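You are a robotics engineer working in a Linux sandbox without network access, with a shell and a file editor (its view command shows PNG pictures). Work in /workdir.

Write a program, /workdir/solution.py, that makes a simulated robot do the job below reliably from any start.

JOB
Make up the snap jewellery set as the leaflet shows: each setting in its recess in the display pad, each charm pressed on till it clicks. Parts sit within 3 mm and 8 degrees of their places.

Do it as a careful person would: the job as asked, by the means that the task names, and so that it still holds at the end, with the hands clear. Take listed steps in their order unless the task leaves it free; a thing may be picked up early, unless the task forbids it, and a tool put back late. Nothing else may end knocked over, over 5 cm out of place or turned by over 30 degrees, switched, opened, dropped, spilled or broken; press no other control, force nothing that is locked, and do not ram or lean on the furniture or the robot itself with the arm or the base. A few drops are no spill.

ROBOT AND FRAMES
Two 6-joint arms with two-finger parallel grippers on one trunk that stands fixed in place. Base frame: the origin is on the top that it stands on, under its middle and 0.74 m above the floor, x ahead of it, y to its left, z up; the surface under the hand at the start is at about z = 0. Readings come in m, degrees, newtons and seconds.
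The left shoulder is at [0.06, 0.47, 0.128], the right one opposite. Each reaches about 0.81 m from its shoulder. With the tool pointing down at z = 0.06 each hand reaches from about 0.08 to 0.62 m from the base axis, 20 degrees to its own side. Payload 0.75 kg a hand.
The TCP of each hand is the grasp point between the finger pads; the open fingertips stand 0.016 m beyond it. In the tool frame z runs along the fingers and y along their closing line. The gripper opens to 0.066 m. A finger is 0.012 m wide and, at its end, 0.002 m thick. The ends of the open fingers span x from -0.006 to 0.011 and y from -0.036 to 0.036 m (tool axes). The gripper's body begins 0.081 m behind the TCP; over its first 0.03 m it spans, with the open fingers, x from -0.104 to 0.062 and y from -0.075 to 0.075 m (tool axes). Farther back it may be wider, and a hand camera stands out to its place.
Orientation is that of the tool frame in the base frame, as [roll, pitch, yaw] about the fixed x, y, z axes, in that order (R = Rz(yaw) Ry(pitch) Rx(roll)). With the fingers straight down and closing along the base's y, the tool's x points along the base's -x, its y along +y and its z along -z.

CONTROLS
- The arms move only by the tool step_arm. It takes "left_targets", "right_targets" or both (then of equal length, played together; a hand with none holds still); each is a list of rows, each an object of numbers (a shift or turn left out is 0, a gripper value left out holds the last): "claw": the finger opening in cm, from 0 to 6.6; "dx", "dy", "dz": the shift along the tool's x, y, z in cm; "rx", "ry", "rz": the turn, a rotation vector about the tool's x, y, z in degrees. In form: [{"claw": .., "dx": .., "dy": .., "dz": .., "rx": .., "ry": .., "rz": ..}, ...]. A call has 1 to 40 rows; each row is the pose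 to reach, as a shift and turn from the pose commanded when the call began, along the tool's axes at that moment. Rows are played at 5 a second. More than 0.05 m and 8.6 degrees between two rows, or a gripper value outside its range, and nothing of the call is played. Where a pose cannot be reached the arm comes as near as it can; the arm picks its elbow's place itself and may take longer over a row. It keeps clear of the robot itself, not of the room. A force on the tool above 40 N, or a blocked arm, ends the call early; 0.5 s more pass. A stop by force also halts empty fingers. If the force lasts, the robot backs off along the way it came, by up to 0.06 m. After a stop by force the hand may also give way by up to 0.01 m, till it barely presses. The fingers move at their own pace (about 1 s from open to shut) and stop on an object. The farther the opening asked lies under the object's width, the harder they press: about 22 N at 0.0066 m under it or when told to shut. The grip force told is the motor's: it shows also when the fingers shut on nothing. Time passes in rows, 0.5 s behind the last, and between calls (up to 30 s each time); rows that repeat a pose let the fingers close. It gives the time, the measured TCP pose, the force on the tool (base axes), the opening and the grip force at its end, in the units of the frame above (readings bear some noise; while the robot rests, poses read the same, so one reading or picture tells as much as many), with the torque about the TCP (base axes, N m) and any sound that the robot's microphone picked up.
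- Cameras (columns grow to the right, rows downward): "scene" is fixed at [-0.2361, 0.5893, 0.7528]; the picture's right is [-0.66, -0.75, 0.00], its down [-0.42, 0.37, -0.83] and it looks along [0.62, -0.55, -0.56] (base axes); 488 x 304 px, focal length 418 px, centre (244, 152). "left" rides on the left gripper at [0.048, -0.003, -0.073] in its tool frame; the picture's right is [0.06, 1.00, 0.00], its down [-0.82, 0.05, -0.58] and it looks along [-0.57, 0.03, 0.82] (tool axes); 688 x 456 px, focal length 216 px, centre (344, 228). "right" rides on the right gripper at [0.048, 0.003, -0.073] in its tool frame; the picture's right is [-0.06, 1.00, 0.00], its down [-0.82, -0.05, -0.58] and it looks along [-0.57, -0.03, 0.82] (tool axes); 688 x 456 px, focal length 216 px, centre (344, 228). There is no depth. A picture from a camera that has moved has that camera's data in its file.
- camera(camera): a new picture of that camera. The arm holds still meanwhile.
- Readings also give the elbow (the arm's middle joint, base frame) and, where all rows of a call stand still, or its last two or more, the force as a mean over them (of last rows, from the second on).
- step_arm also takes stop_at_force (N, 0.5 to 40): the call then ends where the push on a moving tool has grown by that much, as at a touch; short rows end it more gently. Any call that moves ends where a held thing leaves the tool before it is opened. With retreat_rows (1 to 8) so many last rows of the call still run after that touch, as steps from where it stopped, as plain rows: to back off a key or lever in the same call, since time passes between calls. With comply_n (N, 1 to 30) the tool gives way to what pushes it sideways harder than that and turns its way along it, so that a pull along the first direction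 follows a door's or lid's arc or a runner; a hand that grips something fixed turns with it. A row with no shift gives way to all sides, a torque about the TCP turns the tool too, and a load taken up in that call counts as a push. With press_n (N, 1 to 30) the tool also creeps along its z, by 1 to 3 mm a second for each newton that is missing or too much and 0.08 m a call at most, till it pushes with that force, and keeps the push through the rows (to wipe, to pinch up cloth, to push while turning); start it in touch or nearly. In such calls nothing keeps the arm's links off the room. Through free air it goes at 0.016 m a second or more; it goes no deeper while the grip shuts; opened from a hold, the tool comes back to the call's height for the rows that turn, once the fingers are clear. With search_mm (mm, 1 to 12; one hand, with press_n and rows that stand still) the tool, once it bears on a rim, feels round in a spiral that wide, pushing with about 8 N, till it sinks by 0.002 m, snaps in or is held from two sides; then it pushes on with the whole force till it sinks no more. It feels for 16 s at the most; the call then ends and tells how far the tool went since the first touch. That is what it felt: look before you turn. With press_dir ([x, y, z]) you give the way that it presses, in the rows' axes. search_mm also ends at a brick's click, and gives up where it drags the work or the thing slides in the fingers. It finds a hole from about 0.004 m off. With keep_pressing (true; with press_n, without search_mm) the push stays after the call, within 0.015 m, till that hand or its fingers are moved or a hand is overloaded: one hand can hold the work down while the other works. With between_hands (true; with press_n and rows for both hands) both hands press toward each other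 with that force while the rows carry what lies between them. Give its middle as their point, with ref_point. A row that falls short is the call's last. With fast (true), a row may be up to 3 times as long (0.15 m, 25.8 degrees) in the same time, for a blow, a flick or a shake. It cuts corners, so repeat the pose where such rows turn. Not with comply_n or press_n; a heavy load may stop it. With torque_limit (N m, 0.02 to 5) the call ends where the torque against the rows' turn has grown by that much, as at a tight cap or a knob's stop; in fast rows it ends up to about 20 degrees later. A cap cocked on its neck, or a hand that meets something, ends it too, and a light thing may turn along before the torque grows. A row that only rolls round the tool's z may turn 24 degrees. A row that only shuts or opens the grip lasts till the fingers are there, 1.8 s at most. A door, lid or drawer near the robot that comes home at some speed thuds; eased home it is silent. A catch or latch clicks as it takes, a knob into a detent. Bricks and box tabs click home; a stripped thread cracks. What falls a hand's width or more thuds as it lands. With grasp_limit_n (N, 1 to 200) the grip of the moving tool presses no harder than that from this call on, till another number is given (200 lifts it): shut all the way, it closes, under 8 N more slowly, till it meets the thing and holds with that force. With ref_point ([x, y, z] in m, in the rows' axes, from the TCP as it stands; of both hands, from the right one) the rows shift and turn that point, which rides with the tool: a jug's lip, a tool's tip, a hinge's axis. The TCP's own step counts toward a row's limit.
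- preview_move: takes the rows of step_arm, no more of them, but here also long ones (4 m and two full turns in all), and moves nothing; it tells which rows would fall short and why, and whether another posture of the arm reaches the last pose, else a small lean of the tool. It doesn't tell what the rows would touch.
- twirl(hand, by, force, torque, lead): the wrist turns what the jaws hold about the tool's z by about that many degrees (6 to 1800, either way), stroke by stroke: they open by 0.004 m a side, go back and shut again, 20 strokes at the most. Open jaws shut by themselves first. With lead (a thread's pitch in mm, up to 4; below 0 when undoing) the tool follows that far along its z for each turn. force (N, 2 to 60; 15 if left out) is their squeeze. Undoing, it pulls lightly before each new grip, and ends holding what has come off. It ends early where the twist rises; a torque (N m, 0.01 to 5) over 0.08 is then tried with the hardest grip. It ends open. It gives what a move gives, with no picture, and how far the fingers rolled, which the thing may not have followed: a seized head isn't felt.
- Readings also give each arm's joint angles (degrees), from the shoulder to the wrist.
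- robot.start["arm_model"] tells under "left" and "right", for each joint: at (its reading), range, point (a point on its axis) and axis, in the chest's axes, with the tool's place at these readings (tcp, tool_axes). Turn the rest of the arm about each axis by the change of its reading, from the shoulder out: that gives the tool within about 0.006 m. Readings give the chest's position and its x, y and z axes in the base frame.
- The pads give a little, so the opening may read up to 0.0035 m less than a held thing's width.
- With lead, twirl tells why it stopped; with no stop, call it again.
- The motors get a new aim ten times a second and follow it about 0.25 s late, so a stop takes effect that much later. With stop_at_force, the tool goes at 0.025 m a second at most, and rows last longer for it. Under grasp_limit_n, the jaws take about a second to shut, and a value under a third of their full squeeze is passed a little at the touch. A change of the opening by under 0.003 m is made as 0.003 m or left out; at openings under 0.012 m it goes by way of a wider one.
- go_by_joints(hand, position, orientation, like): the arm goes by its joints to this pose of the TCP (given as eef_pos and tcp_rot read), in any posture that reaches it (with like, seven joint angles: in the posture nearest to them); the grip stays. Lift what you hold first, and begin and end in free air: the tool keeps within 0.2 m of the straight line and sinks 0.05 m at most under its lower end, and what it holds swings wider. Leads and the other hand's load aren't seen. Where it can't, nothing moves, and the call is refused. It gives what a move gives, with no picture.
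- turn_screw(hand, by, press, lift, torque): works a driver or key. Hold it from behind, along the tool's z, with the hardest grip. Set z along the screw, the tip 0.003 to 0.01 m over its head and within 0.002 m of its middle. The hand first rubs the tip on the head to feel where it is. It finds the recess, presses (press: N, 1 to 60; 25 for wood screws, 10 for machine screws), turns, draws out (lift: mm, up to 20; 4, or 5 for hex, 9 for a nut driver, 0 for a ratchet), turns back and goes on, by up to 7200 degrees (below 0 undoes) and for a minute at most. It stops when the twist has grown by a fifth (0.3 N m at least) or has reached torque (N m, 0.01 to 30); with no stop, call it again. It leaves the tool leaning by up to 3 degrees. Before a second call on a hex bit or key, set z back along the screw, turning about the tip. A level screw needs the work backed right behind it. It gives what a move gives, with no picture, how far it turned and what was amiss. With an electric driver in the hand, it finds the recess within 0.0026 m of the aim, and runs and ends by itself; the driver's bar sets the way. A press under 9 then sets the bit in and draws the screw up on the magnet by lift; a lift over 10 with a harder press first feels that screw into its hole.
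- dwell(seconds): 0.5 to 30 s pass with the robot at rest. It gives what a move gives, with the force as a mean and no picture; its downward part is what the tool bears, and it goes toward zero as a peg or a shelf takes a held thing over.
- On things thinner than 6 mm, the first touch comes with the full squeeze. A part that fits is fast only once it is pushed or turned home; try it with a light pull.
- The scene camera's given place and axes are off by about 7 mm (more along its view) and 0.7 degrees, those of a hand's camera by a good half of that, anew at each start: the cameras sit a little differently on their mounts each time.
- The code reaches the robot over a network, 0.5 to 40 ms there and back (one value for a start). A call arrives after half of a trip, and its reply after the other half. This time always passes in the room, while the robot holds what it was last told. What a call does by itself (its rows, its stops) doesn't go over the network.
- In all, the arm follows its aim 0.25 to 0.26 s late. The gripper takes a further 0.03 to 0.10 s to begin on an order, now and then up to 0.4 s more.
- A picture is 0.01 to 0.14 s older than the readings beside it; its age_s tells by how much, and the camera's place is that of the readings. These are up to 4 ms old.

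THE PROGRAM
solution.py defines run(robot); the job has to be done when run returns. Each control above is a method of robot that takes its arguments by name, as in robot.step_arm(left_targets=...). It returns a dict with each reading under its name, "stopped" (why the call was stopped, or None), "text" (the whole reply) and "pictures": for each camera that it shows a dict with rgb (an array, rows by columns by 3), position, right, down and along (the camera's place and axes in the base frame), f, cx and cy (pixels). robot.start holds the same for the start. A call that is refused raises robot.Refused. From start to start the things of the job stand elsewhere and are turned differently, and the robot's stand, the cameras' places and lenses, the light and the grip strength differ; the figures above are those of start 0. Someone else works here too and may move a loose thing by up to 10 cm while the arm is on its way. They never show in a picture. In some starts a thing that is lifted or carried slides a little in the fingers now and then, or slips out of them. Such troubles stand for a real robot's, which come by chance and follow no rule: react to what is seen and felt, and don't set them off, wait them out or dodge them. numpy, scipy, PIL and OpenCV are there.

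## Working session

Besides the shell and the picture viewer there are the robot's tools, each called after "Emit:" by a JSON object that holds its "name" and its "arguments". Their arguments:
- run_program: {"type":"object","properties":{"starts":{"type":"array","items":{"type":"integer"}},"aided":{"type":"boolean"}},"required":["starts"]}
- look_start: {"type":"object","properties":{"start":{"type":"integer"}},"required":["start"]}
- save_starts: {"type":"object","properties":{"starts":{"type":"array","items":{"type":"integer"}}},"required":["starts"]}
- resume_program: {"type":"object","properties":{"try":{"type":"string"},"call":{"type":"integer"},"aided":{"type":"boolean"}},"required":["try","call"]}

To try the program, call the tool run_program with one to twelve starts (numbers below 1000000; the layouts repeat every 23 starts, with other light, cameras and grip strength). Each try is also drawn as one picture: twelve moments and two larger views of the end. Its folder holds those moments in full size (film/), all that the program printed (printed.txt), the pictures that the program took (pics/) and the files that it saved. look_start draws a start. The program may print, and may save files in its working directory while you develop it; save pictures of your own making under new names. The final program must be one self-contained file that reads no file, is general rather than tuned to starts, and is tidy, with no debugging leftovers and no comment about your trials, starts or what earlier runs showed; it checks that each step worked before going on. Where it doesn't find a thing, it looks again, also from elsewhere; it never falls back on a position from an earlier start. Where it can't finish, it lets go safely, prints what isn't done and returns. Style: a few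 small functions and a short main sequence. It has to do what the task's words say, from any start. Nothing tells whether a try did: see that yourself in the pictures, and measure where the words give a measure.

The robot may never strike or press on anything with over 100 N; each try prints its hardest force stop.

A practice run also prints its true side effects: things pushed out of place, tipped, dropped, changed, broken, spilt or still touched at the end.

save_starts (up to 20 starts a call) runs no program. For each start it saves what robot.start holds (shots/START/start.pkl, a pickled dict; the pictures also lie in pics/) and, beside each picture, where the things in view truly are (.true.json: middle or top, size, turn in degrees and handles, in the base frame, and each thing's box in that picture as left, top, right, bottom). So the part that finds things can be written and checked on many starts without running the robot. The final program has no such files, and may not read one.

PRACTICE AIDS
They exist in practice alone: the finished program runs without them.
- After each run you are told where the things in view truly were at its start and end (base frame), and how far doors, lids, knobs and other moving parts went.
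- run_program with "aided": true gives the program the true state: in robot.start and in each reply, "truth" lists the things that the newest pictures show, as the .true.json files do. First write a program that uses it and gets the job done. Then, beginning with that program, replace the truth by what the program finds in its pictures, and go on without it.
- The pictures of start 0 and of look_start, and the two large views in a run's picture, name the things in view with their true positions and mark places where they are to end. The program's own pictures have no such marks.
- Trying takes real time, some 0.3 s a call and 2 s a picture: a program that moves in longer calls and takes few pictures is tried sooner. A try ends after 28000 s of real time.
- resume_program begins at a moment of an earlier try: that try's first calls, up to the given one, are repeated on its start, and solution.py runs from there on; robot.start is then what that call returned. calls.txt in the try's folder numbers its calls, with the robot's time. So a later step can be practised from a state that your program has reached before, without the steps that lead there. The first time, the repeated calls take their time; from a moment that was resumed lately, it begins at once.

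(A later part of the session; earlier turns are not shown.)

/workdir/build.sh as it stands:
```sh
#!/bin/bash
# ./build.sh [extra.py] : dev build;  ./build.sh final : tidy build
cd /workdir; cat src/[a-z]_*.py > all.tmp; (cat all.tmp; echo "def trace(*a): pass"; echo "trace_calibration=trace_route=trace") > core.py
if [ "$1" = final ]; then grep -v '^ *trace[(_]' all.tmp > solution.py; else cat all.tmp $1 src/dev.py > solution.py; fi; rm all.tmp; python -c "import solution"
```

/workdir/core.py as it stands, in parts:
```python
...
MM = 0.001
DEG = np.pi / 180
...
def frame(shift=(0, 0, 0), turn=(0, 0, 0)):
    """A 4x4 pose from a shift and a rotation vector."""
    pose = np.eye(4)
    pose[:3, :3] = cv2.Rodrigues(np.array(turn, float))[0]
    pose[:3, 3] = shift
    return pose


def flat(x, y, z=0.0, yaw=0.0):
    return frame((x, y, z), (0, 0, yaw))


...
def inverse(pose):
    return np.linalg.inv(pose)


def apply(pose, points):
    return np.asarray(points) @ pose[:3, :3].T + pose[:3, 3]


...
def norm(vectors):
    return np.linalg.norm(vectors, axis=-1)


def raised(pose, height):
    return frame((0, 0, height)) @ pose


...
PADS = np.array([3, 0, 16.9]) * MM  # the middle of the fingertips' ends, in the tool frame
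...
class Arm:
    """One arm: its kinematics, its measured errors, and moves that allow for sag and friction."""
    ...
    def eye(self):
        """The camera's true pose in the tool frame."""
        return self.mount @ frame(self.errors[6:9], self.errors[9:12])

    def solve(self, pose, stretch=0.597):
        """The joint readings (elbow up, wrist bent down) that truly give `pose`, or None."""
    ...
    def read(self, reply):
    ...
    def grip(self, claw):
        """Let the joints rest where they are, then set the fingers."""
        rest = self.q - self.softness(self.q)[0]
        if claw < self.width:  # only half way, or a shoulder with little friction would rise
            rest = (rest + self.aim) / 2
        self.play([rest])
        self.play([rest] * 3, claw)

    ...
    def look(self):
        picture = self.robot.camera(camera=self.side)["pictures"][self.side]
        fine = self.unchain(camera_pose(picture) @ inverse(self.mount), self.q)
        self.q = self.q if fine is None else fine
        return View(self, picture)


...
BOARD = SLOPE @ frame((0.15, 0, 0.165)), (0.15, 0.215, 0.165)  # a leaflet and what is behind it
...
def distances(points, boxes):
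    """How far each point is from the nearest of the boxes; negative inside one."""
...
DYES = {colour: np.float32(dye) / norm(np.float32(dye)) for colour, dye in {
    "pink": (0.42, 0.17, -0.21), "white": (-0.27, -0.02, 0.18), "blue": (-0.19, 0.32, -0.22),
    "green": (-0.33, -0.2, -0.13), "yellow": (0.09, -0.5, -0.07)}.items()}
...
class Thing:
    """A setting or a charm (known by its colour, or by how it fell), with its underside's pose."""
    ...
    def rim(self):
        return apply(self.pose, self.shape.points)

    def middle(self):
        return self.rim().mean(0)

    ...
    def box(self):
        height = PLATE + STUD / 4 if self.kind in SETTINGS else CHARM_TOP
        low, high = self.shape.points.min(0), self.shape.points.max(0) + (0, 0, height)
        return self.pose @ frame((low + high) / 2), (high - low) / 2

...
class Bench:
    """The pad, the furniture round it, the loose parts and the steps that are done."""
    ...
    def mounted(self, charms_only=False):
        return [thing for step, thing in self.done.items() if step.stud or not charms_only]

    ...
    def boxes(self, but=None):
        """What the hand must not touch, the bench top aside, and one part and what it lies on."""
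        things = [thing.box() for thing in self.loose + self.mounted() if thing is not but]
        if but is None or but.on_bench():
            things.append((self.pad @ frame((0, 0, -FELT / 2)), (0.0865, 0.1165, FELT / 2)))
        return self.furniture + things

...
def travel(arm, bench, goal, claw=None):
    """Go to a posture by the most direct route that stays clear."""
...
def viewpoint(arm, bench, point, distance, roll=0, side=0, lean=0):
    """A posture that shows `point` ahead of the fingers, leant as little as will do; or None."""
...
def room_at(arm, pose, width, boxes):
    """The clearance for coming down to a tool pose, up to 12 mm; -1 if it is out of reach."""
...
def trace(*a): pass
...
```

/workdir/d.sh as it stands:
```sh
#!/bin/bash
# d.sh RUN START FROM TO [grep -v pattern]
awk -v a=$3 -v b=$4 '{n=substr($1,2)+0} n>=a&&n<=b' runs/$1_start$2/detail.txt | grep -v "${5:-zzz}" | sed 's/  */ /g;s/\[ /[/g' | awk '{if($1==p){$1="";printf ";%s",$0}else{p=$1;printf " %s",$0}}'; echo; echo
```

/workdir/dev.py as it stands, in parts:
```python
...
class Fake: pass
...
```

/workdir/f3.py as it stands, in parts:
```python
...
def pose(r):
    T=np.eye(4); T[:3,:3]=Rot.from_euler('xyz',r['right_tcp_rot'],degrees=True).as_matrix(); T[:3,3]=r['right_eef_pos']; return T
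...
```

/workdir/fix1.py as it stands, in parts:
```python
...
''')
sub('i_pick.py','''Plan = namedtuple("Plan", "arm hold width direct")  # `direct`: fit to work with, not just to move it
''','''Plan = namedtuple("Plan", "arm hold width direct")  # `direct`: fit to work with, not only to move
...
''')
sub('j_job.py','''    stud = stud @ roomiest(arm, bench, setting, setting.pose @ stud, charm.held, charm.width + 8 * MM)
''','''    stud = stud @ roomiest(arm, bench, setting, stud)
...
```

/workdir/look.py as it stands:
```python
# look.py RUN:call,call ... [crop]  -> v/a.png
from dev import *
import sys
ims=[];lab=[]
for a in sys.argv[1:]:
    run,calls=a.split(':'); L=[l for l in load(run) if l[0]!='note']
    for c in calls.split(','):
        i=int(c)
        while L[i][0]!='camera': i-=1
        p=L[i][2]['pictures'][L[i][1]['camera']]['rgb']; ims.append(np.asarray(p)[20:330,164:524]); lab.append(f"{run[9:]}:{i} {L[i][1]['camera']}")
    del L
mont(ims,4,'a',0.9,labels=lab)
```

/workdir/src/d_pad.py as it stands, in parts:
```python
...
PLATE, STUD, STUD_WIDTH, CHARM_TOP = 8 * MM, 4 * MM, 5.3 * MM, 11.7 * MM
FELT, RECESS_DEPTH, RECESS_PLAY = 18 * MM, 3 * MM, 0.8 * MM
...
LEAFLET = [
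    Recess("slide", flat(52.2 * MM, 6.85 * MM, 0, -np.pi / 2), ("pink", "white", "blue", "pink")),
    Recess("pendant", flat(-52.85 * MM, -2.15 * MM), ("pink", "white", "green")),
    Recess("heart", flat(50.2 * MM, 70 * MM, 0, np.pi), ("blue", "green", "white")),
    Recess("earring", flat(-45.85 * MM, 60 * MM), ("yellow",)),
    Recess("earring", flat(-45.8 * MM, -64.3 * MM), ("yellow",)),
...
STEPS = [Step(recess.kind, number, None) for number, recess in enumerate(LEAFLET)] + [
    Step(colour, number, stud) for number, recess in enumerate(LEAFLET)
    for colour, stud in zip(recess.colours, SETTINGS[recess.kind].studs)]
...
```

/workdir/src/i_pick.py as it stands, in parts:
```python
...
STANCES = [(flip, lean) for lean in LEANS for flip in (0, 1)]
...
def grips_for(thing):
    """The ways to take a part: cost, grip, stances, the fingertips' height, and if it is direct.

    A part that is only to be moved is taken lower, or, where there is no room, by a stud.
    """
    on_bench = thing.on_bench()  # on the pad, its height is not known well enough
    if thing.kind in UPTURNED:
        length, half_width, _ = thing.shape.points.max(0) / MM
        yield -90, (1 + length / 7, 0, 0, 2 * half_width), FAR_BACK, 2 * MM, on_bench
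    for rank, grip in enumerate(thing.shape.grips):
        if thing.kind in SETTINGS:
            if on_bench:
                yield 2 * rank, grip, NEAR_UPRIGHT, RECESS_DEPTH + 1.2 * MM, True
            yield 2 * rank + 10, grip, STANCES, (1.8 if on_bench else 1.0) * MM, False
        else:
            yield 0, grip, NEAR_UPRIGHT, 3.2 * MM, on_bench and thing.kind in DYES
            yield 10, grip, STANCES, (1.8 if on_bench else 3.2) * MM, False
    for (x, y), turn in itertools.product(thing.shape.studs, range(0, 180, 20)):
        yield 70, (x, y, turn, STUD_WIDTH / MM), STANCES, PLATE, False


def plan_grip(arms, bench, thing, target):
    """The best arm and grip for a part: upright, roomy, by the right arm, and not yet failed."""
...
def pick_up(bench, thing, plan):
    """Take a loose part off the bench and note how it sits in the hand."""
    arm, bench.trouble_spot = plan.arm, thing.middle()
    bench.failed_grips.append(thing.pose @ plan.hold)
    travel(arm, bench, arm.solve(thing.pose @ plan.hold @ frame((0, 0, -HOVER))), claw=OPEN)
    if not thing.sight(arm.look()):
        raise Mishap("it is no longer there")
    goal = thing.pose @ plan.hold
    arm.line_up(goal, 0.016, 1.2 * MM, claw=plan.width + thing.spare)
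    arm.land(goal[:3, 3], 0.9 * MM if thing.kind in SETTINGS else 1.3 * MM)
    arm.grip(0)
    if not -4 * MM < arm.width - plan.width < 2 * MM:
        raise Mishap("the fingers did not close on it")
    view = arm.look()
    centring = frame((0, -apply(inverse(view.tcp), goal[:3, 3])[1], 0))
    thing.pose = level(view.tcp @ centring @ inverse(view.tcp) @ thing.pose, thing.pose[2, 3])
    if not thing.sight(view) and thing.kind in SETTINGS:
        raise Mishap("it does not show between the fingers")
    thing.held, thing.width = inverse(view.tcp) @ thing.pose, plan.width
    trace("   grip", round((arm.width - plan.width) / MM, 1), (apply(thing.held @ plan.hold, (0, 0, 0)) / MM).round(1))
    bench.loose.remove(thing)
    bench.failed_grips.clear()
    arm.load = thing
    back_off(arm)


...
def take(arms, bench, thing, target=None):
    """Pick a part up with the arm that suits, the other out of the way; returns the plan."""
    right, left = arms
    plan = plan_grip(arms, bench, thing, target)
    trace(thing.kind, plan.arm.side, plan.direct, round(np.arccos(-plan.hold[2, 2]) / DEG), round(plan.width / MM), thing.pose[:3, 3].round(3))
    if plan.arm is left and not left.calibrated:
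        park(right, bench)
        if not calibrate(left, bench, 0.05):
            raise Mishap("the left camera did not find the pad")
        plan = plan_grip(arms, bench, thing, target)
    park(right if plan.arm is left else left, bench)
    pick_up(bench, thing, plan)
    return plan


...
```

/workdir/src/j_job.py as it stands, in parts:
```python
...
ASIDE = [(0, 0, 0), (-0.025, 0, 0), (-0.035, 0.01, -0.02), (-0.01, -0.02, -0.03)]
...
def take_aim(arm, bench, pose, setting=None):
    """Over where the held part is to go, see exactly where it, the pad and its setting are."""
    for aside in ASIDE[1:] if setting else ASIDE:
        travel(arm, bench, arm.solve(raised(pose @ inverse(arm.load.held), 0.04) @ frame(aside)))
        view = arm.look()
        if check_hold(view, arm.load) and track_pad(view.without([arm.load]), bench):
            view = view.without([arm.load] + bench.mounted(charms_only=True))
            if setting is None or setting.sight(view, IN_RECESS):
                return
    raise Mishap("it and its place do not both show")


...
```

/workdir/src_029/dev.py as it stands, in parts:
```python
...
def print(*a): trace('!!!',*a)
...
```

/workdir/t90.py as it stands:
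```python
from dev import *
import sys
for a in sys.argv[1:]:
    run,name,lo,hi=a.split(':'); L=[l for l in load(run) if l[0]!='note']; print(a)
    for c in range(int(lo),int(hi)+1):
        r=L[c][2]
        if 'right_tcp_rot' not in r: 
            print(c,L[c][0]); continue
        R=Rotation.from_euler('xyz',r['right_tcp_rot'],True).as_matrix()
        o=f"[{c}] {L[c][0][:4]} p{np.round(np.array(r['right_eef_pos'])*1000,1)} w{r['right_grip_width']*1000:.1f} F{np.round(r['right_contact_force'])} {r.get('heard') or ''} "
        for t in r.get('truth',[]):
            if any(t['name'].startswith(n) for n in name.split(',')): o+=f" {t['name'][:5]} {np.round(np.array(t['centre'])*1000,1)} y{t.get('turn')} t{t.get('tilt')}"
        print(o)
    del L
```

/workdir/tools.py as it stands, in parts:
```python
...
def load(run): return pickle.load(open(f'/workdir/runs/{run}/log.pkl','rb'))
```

View /workdir/v/a.png

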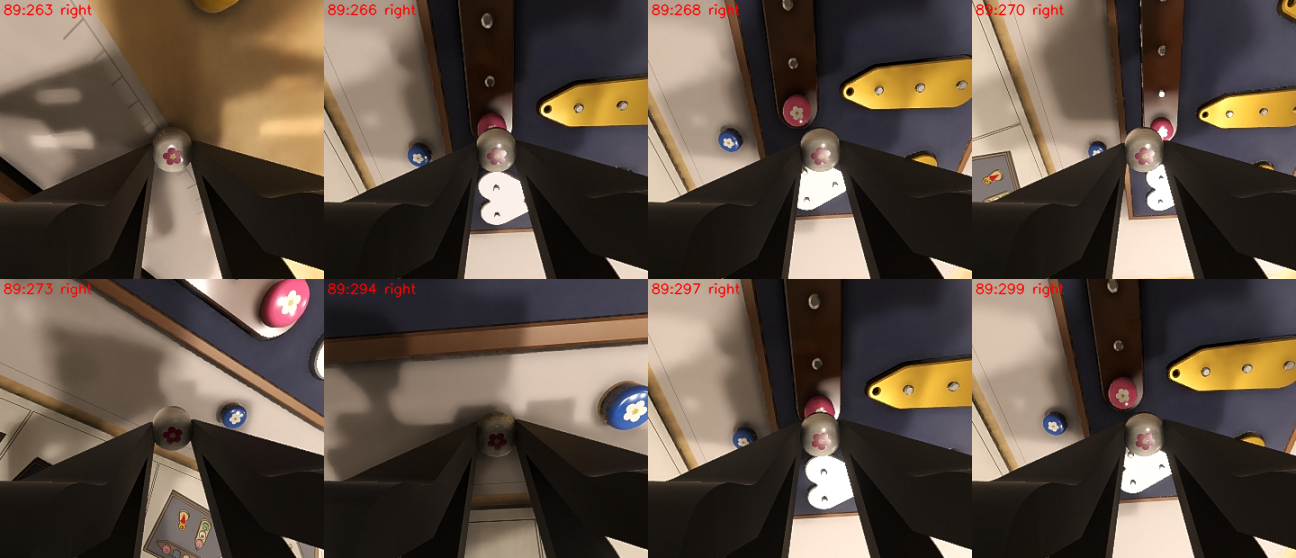

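```bash
cd /workdir && cp -r src src_032 && cat > fix2.py <<'EOF'
def sub(f, old, new):
    s=open('src/'+f).read(); assert s.count(old)==1,(f,old,s.count(old)); open('src/'+f,'w').write(s.replace(old,new))
sub('i_pick.py','''    A part that is only to be moved is taken lower, or, where there is no room, by a stud.
''','''    A part that is only to be moved is taken lower, or, for want of room, off centre or by a stud.
''')
sub('i_pick.py','''            yield 10, grip, STANCES, (1.8 if on_bench else 3.2) * MM, False
''','''            for off in (0, 5, -5) if on_bench else (0,):
                shifted = (*apply(flat(0, 0, 0, grip[2] * DEG), (off, 0, 0))[:2], *grip[2:])
                yield 10 + 15 * abs(off), shifted, STANCES, (1.8 if on_bench else 3.2) * MM, False
''')
sub('i_pick.py','''    arm, bench.trouble_spot = plan.arm, thing.middle()
    bench.failed''','''    arm = plan.arm
    bench.failed''')
sub('i_pick.py','''    right, left = arms
    plan = plan_grip(arms, bench, thing, target)
    trace(''','''    (right, left), bench.trouble_spot = arms, thing.middle()
    plan = plan_grip(arms, bench, thing, target)
    trace(''')
sub('j_job.py','''    for aside in ASIDE[1:] if setting else ASIDE:
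        travel(arm, bench, arm.solve(raised(pose @ inverse(arm.load.held), 0.04) @ frame(aside)))
        view = arm.look()
''','''    above = raised(pose @ inverse(arm.load.held), 0.04)
    postures = [arm.solve(above @ frame(aside)) for aside in (ASIDE[1:] if setting else ASIDE)]
    if setting:  # a glare may hide the charm's flower, so in the end the camera turns away
        postures += [viewpoint(arm, bench, pose[:3, 3], 0.07, roll) for roll in (0, 70, -70)]
    for q in (q for q in postures if q is not None):
        travel(arm, bench, q)
        view = arm.look()
''')
EOF
python fix2.py && ./build.sh && cat > t93.py <<'EOF'
from t51 import *
start,cal=pickle.load(open('s73.pkl','rb'))
r=Fake(); r.start=start; arms=Arm(r,'right'),Arm(r,'left'); arms[0].errors=cal[0]
b=Bench(cal[1],arms)
for x in np.arange(0.172,0.148,-0.003):
    o=''
    for y in (-0.42,-0.445,-0.47):
        th=Thing('green',flat(x,y,0)); t=time.time()
        try:
            p=plan_grip(arms,b,th,None); o+=f"{round(np.arccos(-p.hold[2,2])/DEG):4d} {apply(p.hold,PADS)[0]/MM:5.1f}"
        except Mishap: o+='   -      '
        o+=f' {time.time()-t:.1f}s |'
    print(round(x,3),o,flush=True)
EOF
timeout 500 python t93.py; cat exp_guard.py | head -30
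```

```text
0.172   22   0.0 2.2s |  22   0.0 2.0s |  22   0.0 2.3s |
0.169   22   0.0 2.6s |  22   0.0 2.8s |  22   0.0 2.8s |
0.166   22   0.0 3.5s |  22   0.0 3.4s |  22   0.0 3.3s |
0.163   22   5.0 7.4s |  22   5.0 7.3s |  22   5.0 7.0s |
0.16   22   5.0 8.9s |  22   5.0 8.8s |  22   5.0 8.8s |
0.157    -       8.4s |   -       8.4s |   -       8.3s |
0.154    -       8.4s |   -       8.9s |   -       8.8s |
0.151    -       8.6s |   -       8.4s |   -       8.6s |


def run(robot):
    import pickle,time
    arm=Arm(robot,'right'); arm.anchor()
    arm.move(np.radians([20,-20,125,0,75,0]),claw=0.03)
    rng=np.random.default_rng(0); out=[]; t0=time.time()
    while len(out)<900 and time.time()-t0<900:
        b=rng.uniform(-60,100)*DEG; r=rng.uniform(0.11,0.2); z=rng.choice([0.004,0.004,0.03,0.06,0.12])
        p=np.array([0.06+r*np.cos(b),-0.47+r*np.sin(b),z])
        pose=tool_pose(p,b+rng.uniform(-180,180)*DEG,rng.uniform(-40,40)*DEG)@frame(-PADS)
        q=arm.solve(pose)
        if q is None or clearance([pose],hand_points(0.03),robot_boxes([arm]))<-0.005: continue
        res=robot.r.preview_move(**arm.rows([arm.aim+(q-arm.aim)*t for t in np.linspace(0.1,1,10)],0.03))
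        out.append((q,res['text']))
    for q,t in out[:0]: print(np.degrees(q).round(),t[:300],list(res))
    pickle.dump(out,open('guard.pkl','wb'))
```

```bash
cd /workdir && cat > exp_aim.py <<'EOF'


# experiment: make the first looks fail for every other charm, and widen the foot's keep-out a little
import sys as _sys
_ch=check_hold; _st={'n':0,'skip':0}
_ta=take_aim
def take_aim(arm,bench,pose,setting=None):
    if setting:
        _st['n']+=1; _st['skip']=(0,3,0,4,0,5)[_st['n']%6]
    trace('   skip',_st['skip'])
    try: return _ta(arm,bench,pose,setting)
    finally: _st['skip']=0
def check_hold(view,thing):
    if _st['skip']>0:
        _st['skip']-=1; return False
    return _ch(view,thing)
_gf=grips_for
def grips_for(thing):
    near=thing.kind in DYES and norm(thing.pose[:2,3]-(0.06,-0.46))<0.135
    for g in _gf(thing):
        if not near or g[0]>50: yield g
EOF
./build.sh exp_aim.py
```

```text
(no output)
```

Emit:
{"name": "run_program", "arguments": {"starts": [73,96,119,142,89,112,92,93], "aided": true}}

```text
start 73: the program ran to its end; ended at 1154 s after 706 calls; force stops 0; side effects: none; picture: runs/033_start73/film.png
truly, at the start (base frame, m): hair slide middle [0.404, 0.003, 0.006], turned 95.0 degrees; long pendant middle [0.223, -0.009, 0.006], turned 26.0 degrees; heart brooch middle [0.317, 0.024, 0.006], turned 95.0 degrees; drop earring middle [0.056, -0.195, 0.006], turned 89.0 degrees; drop earring middle [0.186, -0.402, 0.006], turned 104.0 degrees; pink snap charm middle [0.119, -0.099, 0.006], turned 75.0 degrees; white snap charm middle [0.107, -0.306, 0.006], turned 79.0 degrees; blue snap charm middle [0.122, -0.213, 0.006], turned -123.0 degrees; pink snap charm middle [0.279, -0.475, 0.006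], turned 69.0 degrees; green snap charm middle [0.361, -0.393, 0.006], turned -94.0 degrees; pink snap charm middle [0.395, -0.293, 0.006], turned -70.0 degrees; blue snap charm middle [0.42, -0.223, 0.006], turned -5.0 degrees; white snap charm middle [0.283, -0.37, 0.006], turned -97.0 degrees; yellow snap charm middle [0.374, -0.351, 0.006], turned 10.0 degrees; yellow snap charm middle [0.396, -0.151, 0.006], turned 161.0 degrees; mould box leaflet middle [0.539, 0.374, 0.133], turned -90.0 degrees
truly, at the end (base frame, m): hair slide middle [0.328, -0.225, 0.021], turned -89.0 degrees; long pendant middle [0.253, -0.19, 0.021], turned -90.0 degrees; heart brooch middle [0.312, -0.117, 0.021], turned -89.0 degrees; drop earring middle [0.236, -0.127, 0.021], turned -89.0 degrees; drop earring middle [0.236, -0.251, 0.021], turned -89.0 degrees; pink snap charm middle [0.328, -0.258, 0.029], turned 76.0 degrees; white snap charm middle [0.107, -0.306, 0.006], turned 79.0 degrees; blue snap charm middle [0.122, -0.213, 0.006], turned -123.0 degrees; green snap charm middle [0.361, -0.393, 0.006], turned -94.0 degrees; white snap charm middle [0.328, -0.206, 0.029], turned -57.0 degrees; pink snap charm middle [0.327, -0.18, 0.029], turned -54.0 degrees; blue snap charm middle [0.328, -0.232, 0.029], turned -80.0 degrees; yellow snap charm middle [0.374, -0.351, 0.006], turned 10.0 degrees; yellow snap charm middle [0.396, -0.151, 0.006], turned 161.0 degrees; mould box leaflet middle [0.539, 0.374, 0.133], turned -90.0 degrees; moulding base plate middle [0.275, 0.374, 0.033], turned -90.0 degrees
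191 earring into its recess: it does not show seated
372 pink charm on the pendant: stopped in row 11 (right hand): the held thing left the tool
385 fallen on edge [ 0.289 -0.127  0.018] 44 False
385 pink charm on the pendant: there is no way to grip it
449 pink charm on the pendant: it was not found
513 pink charm on the pendant: it was not found
577 pink charm on the pendant: it was not found
641 pink charm on the pendant: it was not found
705 pink charm on the pendant: it was not found
705 Giving up: 7 attempts were in vain
706 Not done: pink charm on the pendant; white charm on the pendant; green charm on the pendant; blue charm on the heart; green charm on the heart; white charm on the heart; yellow charm on the earring; yellow charm on the earring
real 1789 cpu 257 calls 963

start 96: the program ran to its end; ended at 850 s after 552 calls; force stops 0; side effects: none; picture: runs/033_start96/film.png
truly, at the start (base frame, m): hair slide middle [0.404, 0.003, 0.006], turned 95.0 degrees; long pendant middle [0.223, -0.009, 0.006], turned 26.0 degrees; heart brooch middle [0.317, 0.024, 0.006], turned 95.0 degrees; drop earring middle [0.056, -0.195, 0.006], turned 89.0 degrees; drop earring middle [0.186, -0.402, 0.006], turned 104.0 degrees; pink snap charm middle [0.119, -0.099, 0.006], turned 75.0 degrees; white snap charm middle [0.107, -0.306, 0.006], turned 79.0 degrees; blue snap charm middle [0.122, -0.213, 0.006], turned -123.0 degrees; pink snap charm middle [0.279, -0.475, 0.006], turned 69.0 degrees; green snap charm middle [0.361, -0.393, 0.006], turned -94.0 degrees; white snap charm middle [0.231, -0.339, 0.006], turned -88.0 degrees; pink snap charm middle [0.395, -0.293, 0.006], turned -70.0 degrees; blue snap charm middle [0.42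, -0.223, 0.006], turned -5.0 degrees; green snap charm middle [0.176, -0.45, 0.006], turned 0.0 degrees; white snap charm middle [0.283, -0.37, 0.006], turned -97.0 degrees; yellow snap charm middle [0.374, -0.351, 0.006], turned 10.0 degrees
truly, at the end (base frame, m): hair slide middle [0.328, -0.226, 0.021], turned -90.0 degrees; long pendant middle [0.253, -0.19, 0.021], turned -90.0 degrees; heart brooch middle [0.311, -0.119, 0.021], turned -90.0 degrees; drop earring middle [0.236, -0.128, 0.021], turned -88.0 degrees; drop earring middle [0.235, -0.252, 0.021], turned -89.0 degrees; pink snap charm middle [0.328, -0.259, 0.029], turned 90.0 degrees; white snap charm middle [0.249, -0.19, 0.029], turned 19.0 degrees; blue snap charm middle [0.325, -0.104, 0.029], turned -137.0 degrees; pink snap charm middle [0.275, -0.19, 0.029], turned 159.0 degrees; green snap charm middle [0.223, -0.19, 0.029], turned -80.0 degrees; white snap charm middle [0.328, -0.207, 0.029], turned -58.0 degrees; pink snap charm middle [0.328, -0.181, 0.029], turned -174.0 degrees; blue snap charm middle [0.328, -0.233, 0.029], turned -95.0 degrees; green snap charm middle [0.325, -0.133, 0.029], turned 45.0 degrees; white snap charm middle [0.3, -0.119, 0.029], turned -127.0 degrees; yellow snap charm middle [0.229, -0.252, 0.029], turned 54.0 degrees
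290 pink charm on the pendant: it is no longer there
552 All done.
real 1323 cpu 114 calls 689

start 119: the program ran to its end; ended at 953 s after 601 calls; force stops 0; side effects: none; picture: runs/033_start119/film.png
truly, at the start (base frame, m): hair slide middle [0.404, 0.003, 0.006], turned 95.0 degrees; long pendant middle [0.223, -0.009, 0.006], turned 26.0 degrees; heart brooch middle [0.317, 0.024, 0.006], turned 95.0 degrees; drop earring middle [0.056, -0.195, 0.006], turned 89.0 degrees; drop earring middle [0.186, -0.402, 0.006], turned 104.0 degrees; pink snap charm middle [0.119, -0.099, 0.006], turned 75.0 degrees; white snap charm middle [0.107, -0.306, 0.006], turned 79.0 degrees; blue snap charm middle [0.122, -0.213, 0.006], turned -123.0 degrees; pink snap charm middle [0.279, -0.475, 0.006], turned 69.0 degrees; green snap charm middle [0.361, -0.393, 0.006], turned -94.0 degrees; white snap charm middle [0.231, -0.339, 0.006], turned -88.0 degrees; pink snap charm middle [0.395, -0.293, 0.006], turned -70.0 degrees; blue snap charm middle [0.42, -0.223, 0.006], turned -5.0 degrees; green snap charm middle [0.176, -0.45, 0.006], turned 0.0 degrees; white snap charm middle [0.283, -0.37, 0.006], turned -97.0 degrees; yellow snap charm middle [0.374, -0.351, 0.006], turned 10.0 degrees
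truly, at the end (base frame, m): hair slide middle [0.327, -0.227, 0.021], turned -90.0 degrees; long pendant middle [0.252, -0.191, 0.021], turned -89.0 degrees; heart brooch middle [0.311, -0.12, 0.021], turned -90.0 degrees; drop earring middle [0.236, -0.129, 0.021], turned -88.0 degrees; drop earring middle [0.235, -0.253, 0.021], turned -91.0 degrees; pink snap charm middle [0.327, -0.26, 0.029], turned 61.0 degrees; white snap charm middle [0.299, -0.119, 0.029], turned 4.0 degrees; blue snap charm middle [0.324, -0.105, 0.029], turned -137.0 degrees; pink snap charm middle [0.274, -0.191, 0.029], turned 131.0 degrees; green snap charm middle [0.222, -0.191, 0.029], turned -95.0 degrees; white snap charm middle [0.327, -0.208, 0.029], turned -59.0 degrees; pink snap charm middle [0.327, -0.182, 0.029], turned -54.0 degrees; blue snap charm middle [0.327, -0.234, 0.029], turned -66.0 degrees; green snap charm middle [0.324, -0.134, 0.029], turned 44.0 degrees; white snap charm middle [0.248, -0.191, 0.029], turned -111.0 degrees; yellow snap charm middle [0.229, -0.253, 0.029], turned 53.0 degrees
88 slide into its recess: it does not show seated
601 All done.
real 1452 cpu 114 calls 734

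start 142: the program ran to its end; ended at 782 s after 499 calls; force stops 0; side effects: none; picture: runs/033_start142/film.png
truly, at the start (base frame, m): hair slide middle [0.404, 0.003, 0.006], turned 95.0 degrees; long pendant middle [0.223, -0.009, 0.006], turned 26.0 degrees; heart brooch middle [0.317, 0.024, 0.006], turned 95.0 degrees; drop earring middle [0.056, -0.195, 0.006], turned 89.0 degrees; drop earring middle [0.186, -0.402, 0.006], turned 104.0 degrees; pink snap charm middle [0.119, -0.099, 0.006], turned 75.0 degrees; white snap charm middle [0.107, -0.306, 0.006], turned 79.0 degrees; blue snap charm middle [0.122, -0.213, 0.006], turned -123.0 degrees; pink snap charm middle [0.279, -0.475, 0.006], turned 69.0 degrees; green snap charm middle [0.361, -0.393, 0.006], turned -94.0 degrees; white snap charm middle [0.231, -0.339, 0.006], turned -88.0 degrees; pink snap charm middle [0.395, -0.293, 0.006], turned -70.0 degrees; blue snap charm middle [0.42, -0.223, 0.006], turned -5.0 degrees; green snap charm middle [0.176, -0.45, 0.006], turned 0.0 degrees; white snap charm middle [0.283, -0.37, 0.006], turned -97.0 degrees; yellow snap charm middle [0.374, -0.351, 0.006], turned 10.0 degrees
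truly, at the end (base frame, m): hair slide middle [0.326, -0.226, 0.021], turned -90.0 degrees; long pendant middle [0.251, -0.19, 0.021], turned -90.0 degrees; heart brooch middle [0.311, -0.118, 0.021], turned -90.0 degrees; drop earring middle [0.235, -0.128, 0.021], turned -93.0 degrees; drop earring middle [0.235, -0.252, 0.021], turned -88.0 degrees; pink snap charm middle [0.327, -0.259, 0.029], turned 75.0 degrees; white snap charm middle [0.299, -0.118, 0.029], turned -175.0 degrees; blue snap charm middle [0.325, -0.104, 0.029], turned -139.0 degrees; pink snap charm middle [0.273, -0.19, 0.029], turned 129.0 degrees; green snap charm middle [0.221, -0.19, 0.029], turned -109.0 degrees; white snap charm middle [0.326, -0.207, 0.029], turned -43.0 degrees; pink snap charm middle [0.326, -0.181, 0.029], turned -55.0 degrees; blue snap charm middle [0.327, -0.233, 0.029], turned -65.0 degrees; green snap charm middle [0.324, -0.133, 0.029], turned 44.0 degrees; white snap charm middle [0.247, -0.19, 0.029], turned -112.0 degrees; yellow snap charm middle [0.228, -0.252, 0.029], turned 55.0 degrees
124 earring into its recess: the fingers did not close on it
499 All done.
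real 1245 cpu 103 calls 622

start 89: the program ran to its end; ended at 1019 s after 642 calls; force stops 0; side effects: none; picture: runs/033_start89/film.png
truly, at the start (base frame, m): hair slide middle [0.494, 0.025, 0.006], turned -77.0 degrees; long pendant middle [0.365, 0.054, 0.006], turned -94.0 degrees; heart brooch middle [0.403, -0.016, 0.006], turned -87.0 degrees; drop earring middle [0.182, -0.111, 0.006], turned -116.0 degrees; drop earring middle [0.5, -0.092, 0.006], turned -55.0 degrees; pink snap charm middle [0.493, -0.404, 0.006], turned -178.0 degrees; white snap charm middle [0.499, -0.464, 0.006], turned -81.0 degrees; blue snap charm middle [0.287, -0.4, 0.006], turned 42.0 degrees; pink snap charm middle [0.158, -0.345, 0.006], turned -38.0 degrees; green snap charm middle [0.203, -0.177, 0.006], turned -20.0 degrees; white snap charm middle [0.438, -0.441, 0.006], turned 70.0 degrees; pink snap charm middle [0.308, -0.532, 0.006], turned 176.0 degrees; blue snap charm middle [0.485, -0.155, 0.006], turned 91.0 degrees; green snap charm middle [0.21, -0.359, 0.006], turned -98.0 degrees; white snap charm middle [0.219, -0.228, 0.006], turned 105.0 degrees; yellow snap charm middle [0.47, -0.342, 0.006], turned -34.0 degrees
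truly, at the end (base frame, m): hair slide middle [0.425, -0.227, 0.021], turned -90.0 degrees; long pendant middle [0.351, -0.19, 0.021], turned -90.0 degrees; heart brooch middle [0.41, -0.119, 0.021], turned -91.0 degrees; drop earring middle [0.334, -0.252, 0.021], turned -91.0 degrees; drop earring middle [0.335, -0.128, 0.021], turned -93.0 degrees; pink snap charm middle [0.425, -0.182, 0.029], turned -134.0 degrees; white snap charm middle [0.399, -0.118, 0.029], turned 97.0 degrees; blue snap charm middle [0.424, -0.104, 0.029], turned 70.0 degrees; pink snap charm middle [0.425, -0.26, 0.029], turned -23.0 degrees; green snap charm middle [0.32, -0.19, 0.029], turned -80.0 degrees; white snap charm middle [0.346, -0.19, 0.029], turned 83.0 degrees; pink snap charm middle [0.372, -0.191, 0.029], turned -124.0 degrees; blue snap charm middle [0.425, -0.234, 0.029], turned 166.0 degrees; green snap charm middle [0.423, -0.133, 0.029], turned -68.0 degrees; white snap charm middle [0.425, -0.208, 0.029], turned 121.0 degrees; yellow snap charm middle [0.328, -0.127, 0.029], turned 9.0 degrees
153 pendant into its recess: the fingers did not close on it
642 All done.
real 1534 cpu 134 calls 792

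start 112: the program ran to its end; ended at 1122 s after 706 calls; force stops 0; side effects: none; picture: runs/033_start112/film.png
truly, at the start (base frame, m): hair slide middle [0.494, 0.025, 0.006], turned -77.0 degrees; long pendant middle [0.365, 0.054, 0.006], turned -94.0 degrees; heart brooch middle [0.403, -0.016, 0.006], turned -87.0 degrees; drop earring middle [0.182, -0.111, 0.006], turned -116.0 degrees; drop earring middle [0.5, -0.092, 0.006], turned -55.0 degrees; pink snap charm middle [0.493, -0.404, 0.006], turned -178.0 degrees; white snap charm middle [0.499, -0.464, 0.006], turned -81.0 degrees; blue snap charm middle [0.287, -0.4, 0.006], turned 42.0 degrees; pink snap charm middle [0.158, -0.345, 0.006], turned -38.0 degrees; green snap charm middle [0.203, -0.177, 0.006], turned -20.0 degrees; white snap charm middle [0.438, -0.441, 0.006], turned 70.0 degrees; pink snap charm middle [0.308, -0.532, 0.006], turned 176.0 degrees; green snap charm middle [0.21, -0.359, 0.006], turned -98.0 degrees; white snap charm middle [0.219, -0.228, 0.006], turned 105.0 degrees; yellow snap charm middle [0.47, -0.342, 0.006], turned -34.0 degrees; yellow snap charm middle [0.179, -0.268, 0.006], turned 148.0 degrees
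truly, at the end (base frame, m): hair slide middle [0.426, -0.226, 0.021], turned -90.0 degrees; long pendant middle [0.351, -0.19, 0.021], turned -91.0 degrees; heart brooch middle [0.411, -0.118, 0.021], turned -89.0 degrees; drop earring middle [0.335, -0.252, 0.021], turned -88.0 degrees; drop earring middle [0.336, -0.128, 0.021], turned -92.0 degrees; pink snap charm middle [0.426, -0.181, 0.029], turned -177.0 degrees; white snap charm middle [0.347, -0.19, 0.029], turned -67.0 degrees; blue snap charm middle [0.425, -0.103, 0.029], turned 60.0 degrees; pink snap charm middle [0.426, -0.259, 0.029], turned -8.0 degrees; green snap charm middle [0.321, -0.19, 0.029], turned -81.0 degrees; white snap charm middle [0.426, -0.207, 0.029], turned 159.0 degrees; pink snap charm middle [0.373, -0.19, 0.029], turned -124.0 degrees; blue snap charm middle [0.426, -0.233, 0.029], turned -179.0 degrees; green snap charm middle [0.425, -0.132, 0.029], turned -68.0 degrees; white snap charm middle [0.4, -0.118, 0.029], turned 85.0 degrees; yellow snap charm middle [0.329, -0.127, 0.029], turned 8.0 degrees
229 earring into its recess: stopped in row 4 (right hand): the held thing left the tool
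317 white charm on the slide: stopped in row 5 (right hand): the held thing left the tool
477 blue charm on the heart: it is no longer there
591 fallen upturned [ 0.266 -0.235  0.   ] 11 True
608 fallen on edge [ 0.271 -0.237  0.   ] -17 True
706 All done.
real 1789 cpu 166 calls 893

start 92: the program ran to its end; ended at 886 s after 543 calls; force stops 0; side effects: none; picture: runs/033_start92/film.png
truly, at the start (base frame, m): hair slide middle [0.479, 0.023, 0.006], turned -94.0 degrees; long pendant middle [0.382, 0.058, 0.006], turned -93.0 degrees; heart brooch middle [0.308, -0.022, 0.006], turned -88.0 degrees; drop earring middle [0.237, 0.069, 0.006], turned -23.0 degrees; drop earring middle [0.296, 0.052, 0.006], turned 165.0 degrees; pink snap charm middle [0.207, -0.259, 0.006], turned -89.0 degrees; white snap charm middle [0.096, -0.333, 0.006], turned 21.0 degrees; blue snap charm middle [0.412, -0.377, 0.006], turned 175.0 degrees; pink snap charm middle [0.564, -0.446, 0.006], turned -162.0 degrees; green snap charm middle [0.496, -0.373, 0.006], turned 27.0 degrees; white snap charm middle [0.195, -0.537, 0.006], turned 66.0 degrees; pink snap charm middle [0.25, -0.049, 0.006], turned 146.0 degrees; blue snap charm middle [0.222, -0.429, 0.006], turned 148.0 degrees; green snap charm middle [0.184, -0.165, 0.006], turned -11.0 degrees; white snap charm middle [0.355, -0.543, 0.006], turned -116.0 degrees; yellow snap charm middle [0.313, -0.487, 0.006], turned -149.0 degrees
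truly, at the end (base frame, m): hair slide middle [0.427, -0.227, 0.021], turned -90.0 degrees; long pendant middle [0.353, -0.19, 0.021], turned -89.0 degrees; heart brooch middle [0.412, -0.119, 0.021], turned -89.0 degrees; drop earring middle [0.336, -0.253, 0.021], turned -90.0 degrees; drop earring middle [0.336, -0.129, 0.021], turned -90.0 degrees; pink snap charm middle [0.426, -0.182, 0.029], turned -102.0 degrees; white snap charm middle [0.427, -0.208, 0.029], turned 50.0 degrees; blue snap charm middle [0.427, -0.234, 0.029], turned -109.0 degrees; pink snap charm middle [0.375, -0.19, 0.029], turned -11.0 degrees; green snap charm middle [0.426, -0.133, 0.029], turned 71.0 degrees; white snap charm middle [0.4, -0.119, 0.029], turned -100.0 degrees; pink snap charm middle [0.427, -0.26, 0.029], turned 146.0 degrees; blue snap charm middle [0.425, -0.104, 0.029], turned -150.0 degrees; green snap charm middle [0.323, -0.191, 0.029], turned -70.0 degrees; white snap charm middle [0.349, -0.19, 0.029], turned -101.0 degrees; yellow snap charm middle [0.329, -0.253, 0.029], turned -103.0 degrees
543 All done.
real 1339 cpu 110 calls 673

start 93: the program ran to its end; ended at 895 s after 579 calls; force stops 0; side effects: none; picture: runs/033_start93/film.png
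truly, at the start (base frame, m): hair slide middle [0.41, 0.018, 0.006], turned -94.0 degrees; long pendant middle [0.167, -0.184, 0.006], turned -70.0 degrees; heart brooch middle [0.305, 0.036, 0.006], turned -165.0 degrees; drop earring middle [0.147, 0.076, 0.006], turned -123.0 degrees; drop earring middle [0.292, -0.42, 0.006], turned -104.0 degrees; pink snap charm middle [0.152, -0.32, 0.006], turned -154.0 degrees; white snap charm middle [0.399, -0.457, 0.006], turned -90.0 degrees; blue snap charm middle [0.256, -0.201, 0.006], turned 172.0 degrees; pink snap charm middle [0.248, -0.507, 0.006], turned -135.0 degrees; green snap charm middle [0.269, -0.342, 0.006], turned -102.0 degrees; white snap charm middle [0.479, -0.378, 0.006], turned 166.0 degrees; pink snap charm middle [0.559, -0.445, 0.006], turned 17.0 degrees; blue snap charm middle [0.223, -0.303, 0.006], turned -23.0 degrees; green snap charm middle [0.361, -0.5, 0.006], turned 140.0 degrees; white snap charm middle [0.504, -0.429, 0.006], turned 155.0 degrees; yellow snap charm middle [0.204, -0.371, 0.006], turned 64.0 degrees
truly, at the end (base frame, m): hair slide middle [0.426, -0.227, 0.021], turned -90.0 degrees; long pendant middle [0.351, -0.19, 0.021], turned -89.0 degrees; heart brooch middle [0.41, -0.118, 0.021], turned -91.0 degrees; drop earring middle [0.335, -0.252, 0.021], turned -89.0 degrees; drop earring middle [0.335, -0.129, 0.021], turned -92.0 degrees; pink snap charm middle [0.426, -0.182, 0.029], turned -168.0 degrees; white snap charm middle [0.347, -0.19, 0.029], turned -89.0 degrees; blue snap charm middle [0.426, -0.234, 0.029], turned -128.0 degrees; pink snap charm middle [0.373, -0.19, 0.029], turned 30.0 degrees; green snap charm middle [0.321, -0.19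, 0.029], turned -132.0 degrees; white snap charm middle [0.426, -0.208, 0.029], turned -134.0 degrees; pink snap charm middle [0.426, -0.26, 0.029], turned 180.0 degrees; blue snap charm middle [0.424, -0.104, 0.029], turned -24.0 degrees; green snap charm middle [0.424, -0.133, 0.029], turned -136.0 degrees; white snap charm middle [0.399, -0.118, 0.029], turned 140.0 degrees; yellow snap charm middle [0.328, -0.128, 0.029], turned 80.0 degrees
90 pendant into its recess: stopped in row 6 (right hand): the held thing left the tool
129 heart into its recess: the fingers did not close on it
334 pink charm on the pendant: stopped in row 11 (right hand): the held thing left the tool
579 All done.
real 1362 cpu 112 calls 717
```

```bash
cd /workdir && ./d.sh 033 73 360 460 "land\|route" | cut -c1-3000; timeout 200 python t90.py 033_start73:pink:368:390 | tail -8; timeout 200 python look.py 033_start73:370,375,377,379,381,383,385,389
```

```text
 [360] grip -1.1 [-0.4 -0.2 -1. ] [361] skip 5 [372] !!! pink charm on the pendant: stopped in row 11 (right hand): the held thing left the tool; the commanded pose is now the measured one [375] leaflet 0.58 [0.433 -0.16 ] 0.0 [381] found yellow [0.382 -0.127 0. ] 0.28; odd [([0.289, -0.126], 0.54)] [385] odd [([0.289, -0.126], 0.64)]; fallen upturned 0.56; fallen on edge 0.93; !!! fallen on edge [0.289 -0.127 0.018] 44 False; !!! pink charm on the pendant: there is no way to grip it [387] leaflet 0.58 [0.433 -0.16 ] 0.0 [393] found yellow [0.382 -0.127 0. ] 0.3; odd [] [421] found blue [0.11 -0.189 0. ] 0.33; found green [0.164 -0.426 0. ] 0.31; found yellow [0.383 -0.126 0. ] 0.29; found white [0.095 -0.284 0. ] 0.25; found yellow [0.361 -0.327 0. ] 0.23; found green [0.348 -0.368 0. ] 0.21; found white [0.271 -0.346 0. ] 0.18; odd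 [] [449] found yellow [0.383 -0.126 0. ] 0.37; found green [0.164 -0.426 0. ] 0.32; found blue [0.11 -0.189 0. ] 0.32; found yellow [0.362 -0.326 0. ] 0.28; found white [0.095 -0.284 0. ] 0.26; found green [0.348 -0.368 0. ] 0.2; found white [0.271 -0.345 0. ] 0.17; odd []; !!! pink charm on the pendant: it was not found [451] leaflet 0.59 [0.433 -0.16 ] 0.0 [457] found yellow [0.382 -0.127 0. ] 0.3; odd []

383 camera
[384] step p[ 327.3 -141.4   96.8] w66.0 F[ 2.  1. -1.]   pink  [ 328. -258.   29.] yNone t0 pink  [ 302. -151.   27.] yNone t90 pink  [ 327. -180.   29.] yNone t0
385 camera
[386] step p[ 286.9 -160.1  214.5] w66.0 F[-0.  0. -1.]   pink  [ 328. -258.   29.] yNone t0 pink  [ 302. -151.   27.] yNone t90 pink  [ 327. -180.   29.] yNone t0
387 camera
[388] step p[ 261.4 -119.3  193.6] w66.0 F[ 0. -0.  2.]   pink  [ 328. -258.   29.] yNone t0 pink  [ 302. -151.   27.] yNone t90 pink  [ 327. -180.   29.] yNone t0
389 camera
[390] step p[354.8 -88.4 196.5] w66.0 F[-3. -3. -1.]   pink  [ 328. -258.   29.] yNone t0 pink  [ 302. -151.   27.] yNone t90 pink  [ 327. -180.   29.] yNone t0
```

View /workdir/v/a.png

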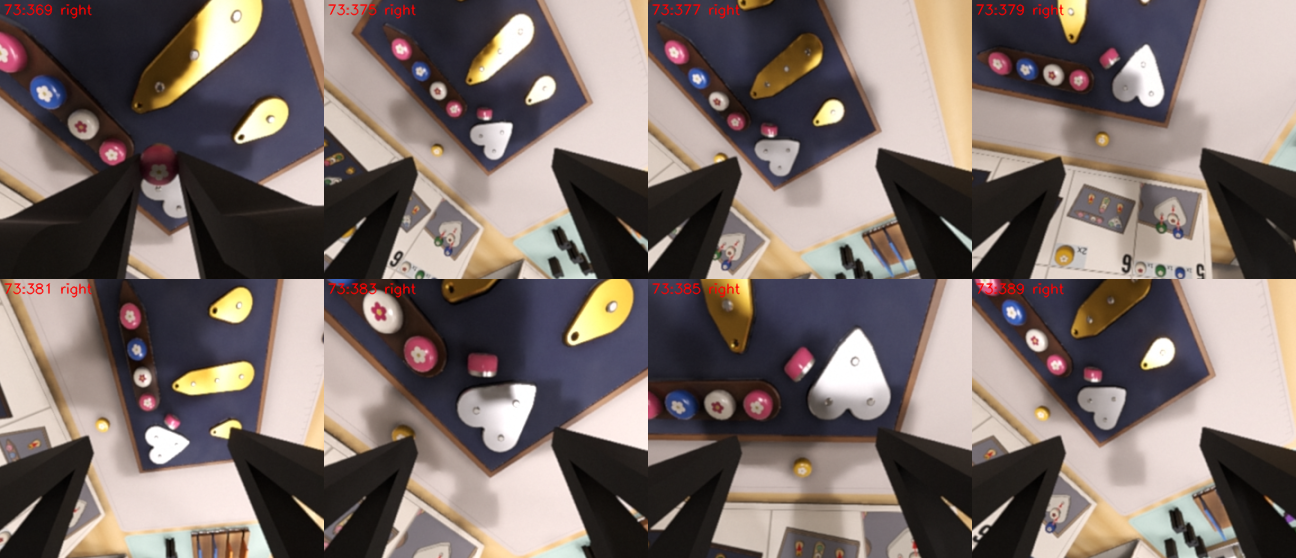

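```bash
cd /workdir && cat exp_drop.py; cat > t94.py <<'EOF'
from t51 import *
start,cal=pickle.load(open('s73.pkl','rb'))
r=Fake(); r.start=start; arms=Arm(r,'right'),Arm(r,'left'); arms[0].errors=cal[0]
def state(k):
    b=Bench(cal[1],arms); b.furniture[0]=(b.floor@flat(0.16,0)@BOARD[0],BOARD[1])
    for step in STEPS[:k]:
        rec=LEAFLET[step.recess]
        b.done[step]=Thing(step.kind,b.pad@raised(rec.place,-RECESS_DEPTH)@(flat(step.stud[0]*MM,step.stud[1]*MM,PLATE) if step.stud else np.eye(4)))
    return b
def sdist(th,pts):
    hull=cv2.convexHull(np.float32(th.rim()[:,:2]/MM)); return min(-cv2.pointPolygonTest(hull,(float(p[0]/MM),float(p[1]/MM)),True) for p in pts)
rng=np.random.default_rng(0)
for kind in ('pink','on edge'):
    n=bad=blind=0; costs=[]
    while n<int(sys.argv[1]):
        b=state(rng.integers(5,17)); th=Thing(kind,b.pad@flat(rng.uniform(-.07,.07),rng.uniform(-.1,.1),0,rng.uniform(0,np.pi)))
        d=min(sdist(t,th.rim()[::2]) for t in b.mounted())
        if not 0<d<12: continue
        n+=1
        known=[bx for t in b.mounted() for bx in (t.boxes() if hasattr(t,'boxes') else [t.box()])]
        blind+=distances(th.pose[:3,3]+(0,0,5*MM),known)<2*MM
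        try: p=plan_grip(arms[:1],b,th,None); costs.append(round(room_at(p.arm,th.pose@p.hold,p.width+th.spare,b.boxes(but=th))/MM,1))
        except Mishap: bad+=1
    print(kind,n,'bad',bad,'blind',blind,np.percentile(costs,(10,25,50)),flush=True)
EOF
timeout 560 python t94.py 50
```

```text
_travel=travel; DROPS=[0,0,0]
def travel(arm,bench,goal,claw=None):
    t=arm.load
    if t is not None and t.kind not in FALLEN and goal is not None and arm.side=='right' and norm(arm.tcp(goal)[:2,3]-arm.tcp()[:2,3])>0.1:
        DROPS[0]+=1; k=1+(t.kind in DYES)
        if DROPS[0]%2==1 and DROPS[k]<(4 if k==1 else 5):
            DROPS[k]+=1; share=np.random.default_rng(DROPS[0]+int(arm.q[0]*100)%50).uniform(0.2,0.9)
            _travel(arm,bench,arm.q+(goal-arm.q)*share*0.6+np.array([0,-0.05,0,0,0,0]))
            aims=list(np.linspace(arm.aim,arm.aim+(goal-arm.q)*0.3*share,5)[1:]); rows=arm.rows(aims)
            for r in rows['right_targets']: r['claw']=min(t.width*100+0.6,6.6)
            arm.read(arm.robot.step_arm(**rows)); arm.aim=aims[-1]; arm.grip(0)
            arm.lose_aim('DROPPED')
    _travel(arm,bench,goal,claw)
_describe=describe
def describe(step): return f'{step.kind[:4]}{step.recess}'
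pink 50 bad 0 blind 3 [1.26  2.425 5.85 ]
on edge 50 bad 17 blind 3 [0.3 0.4 2.4]
```

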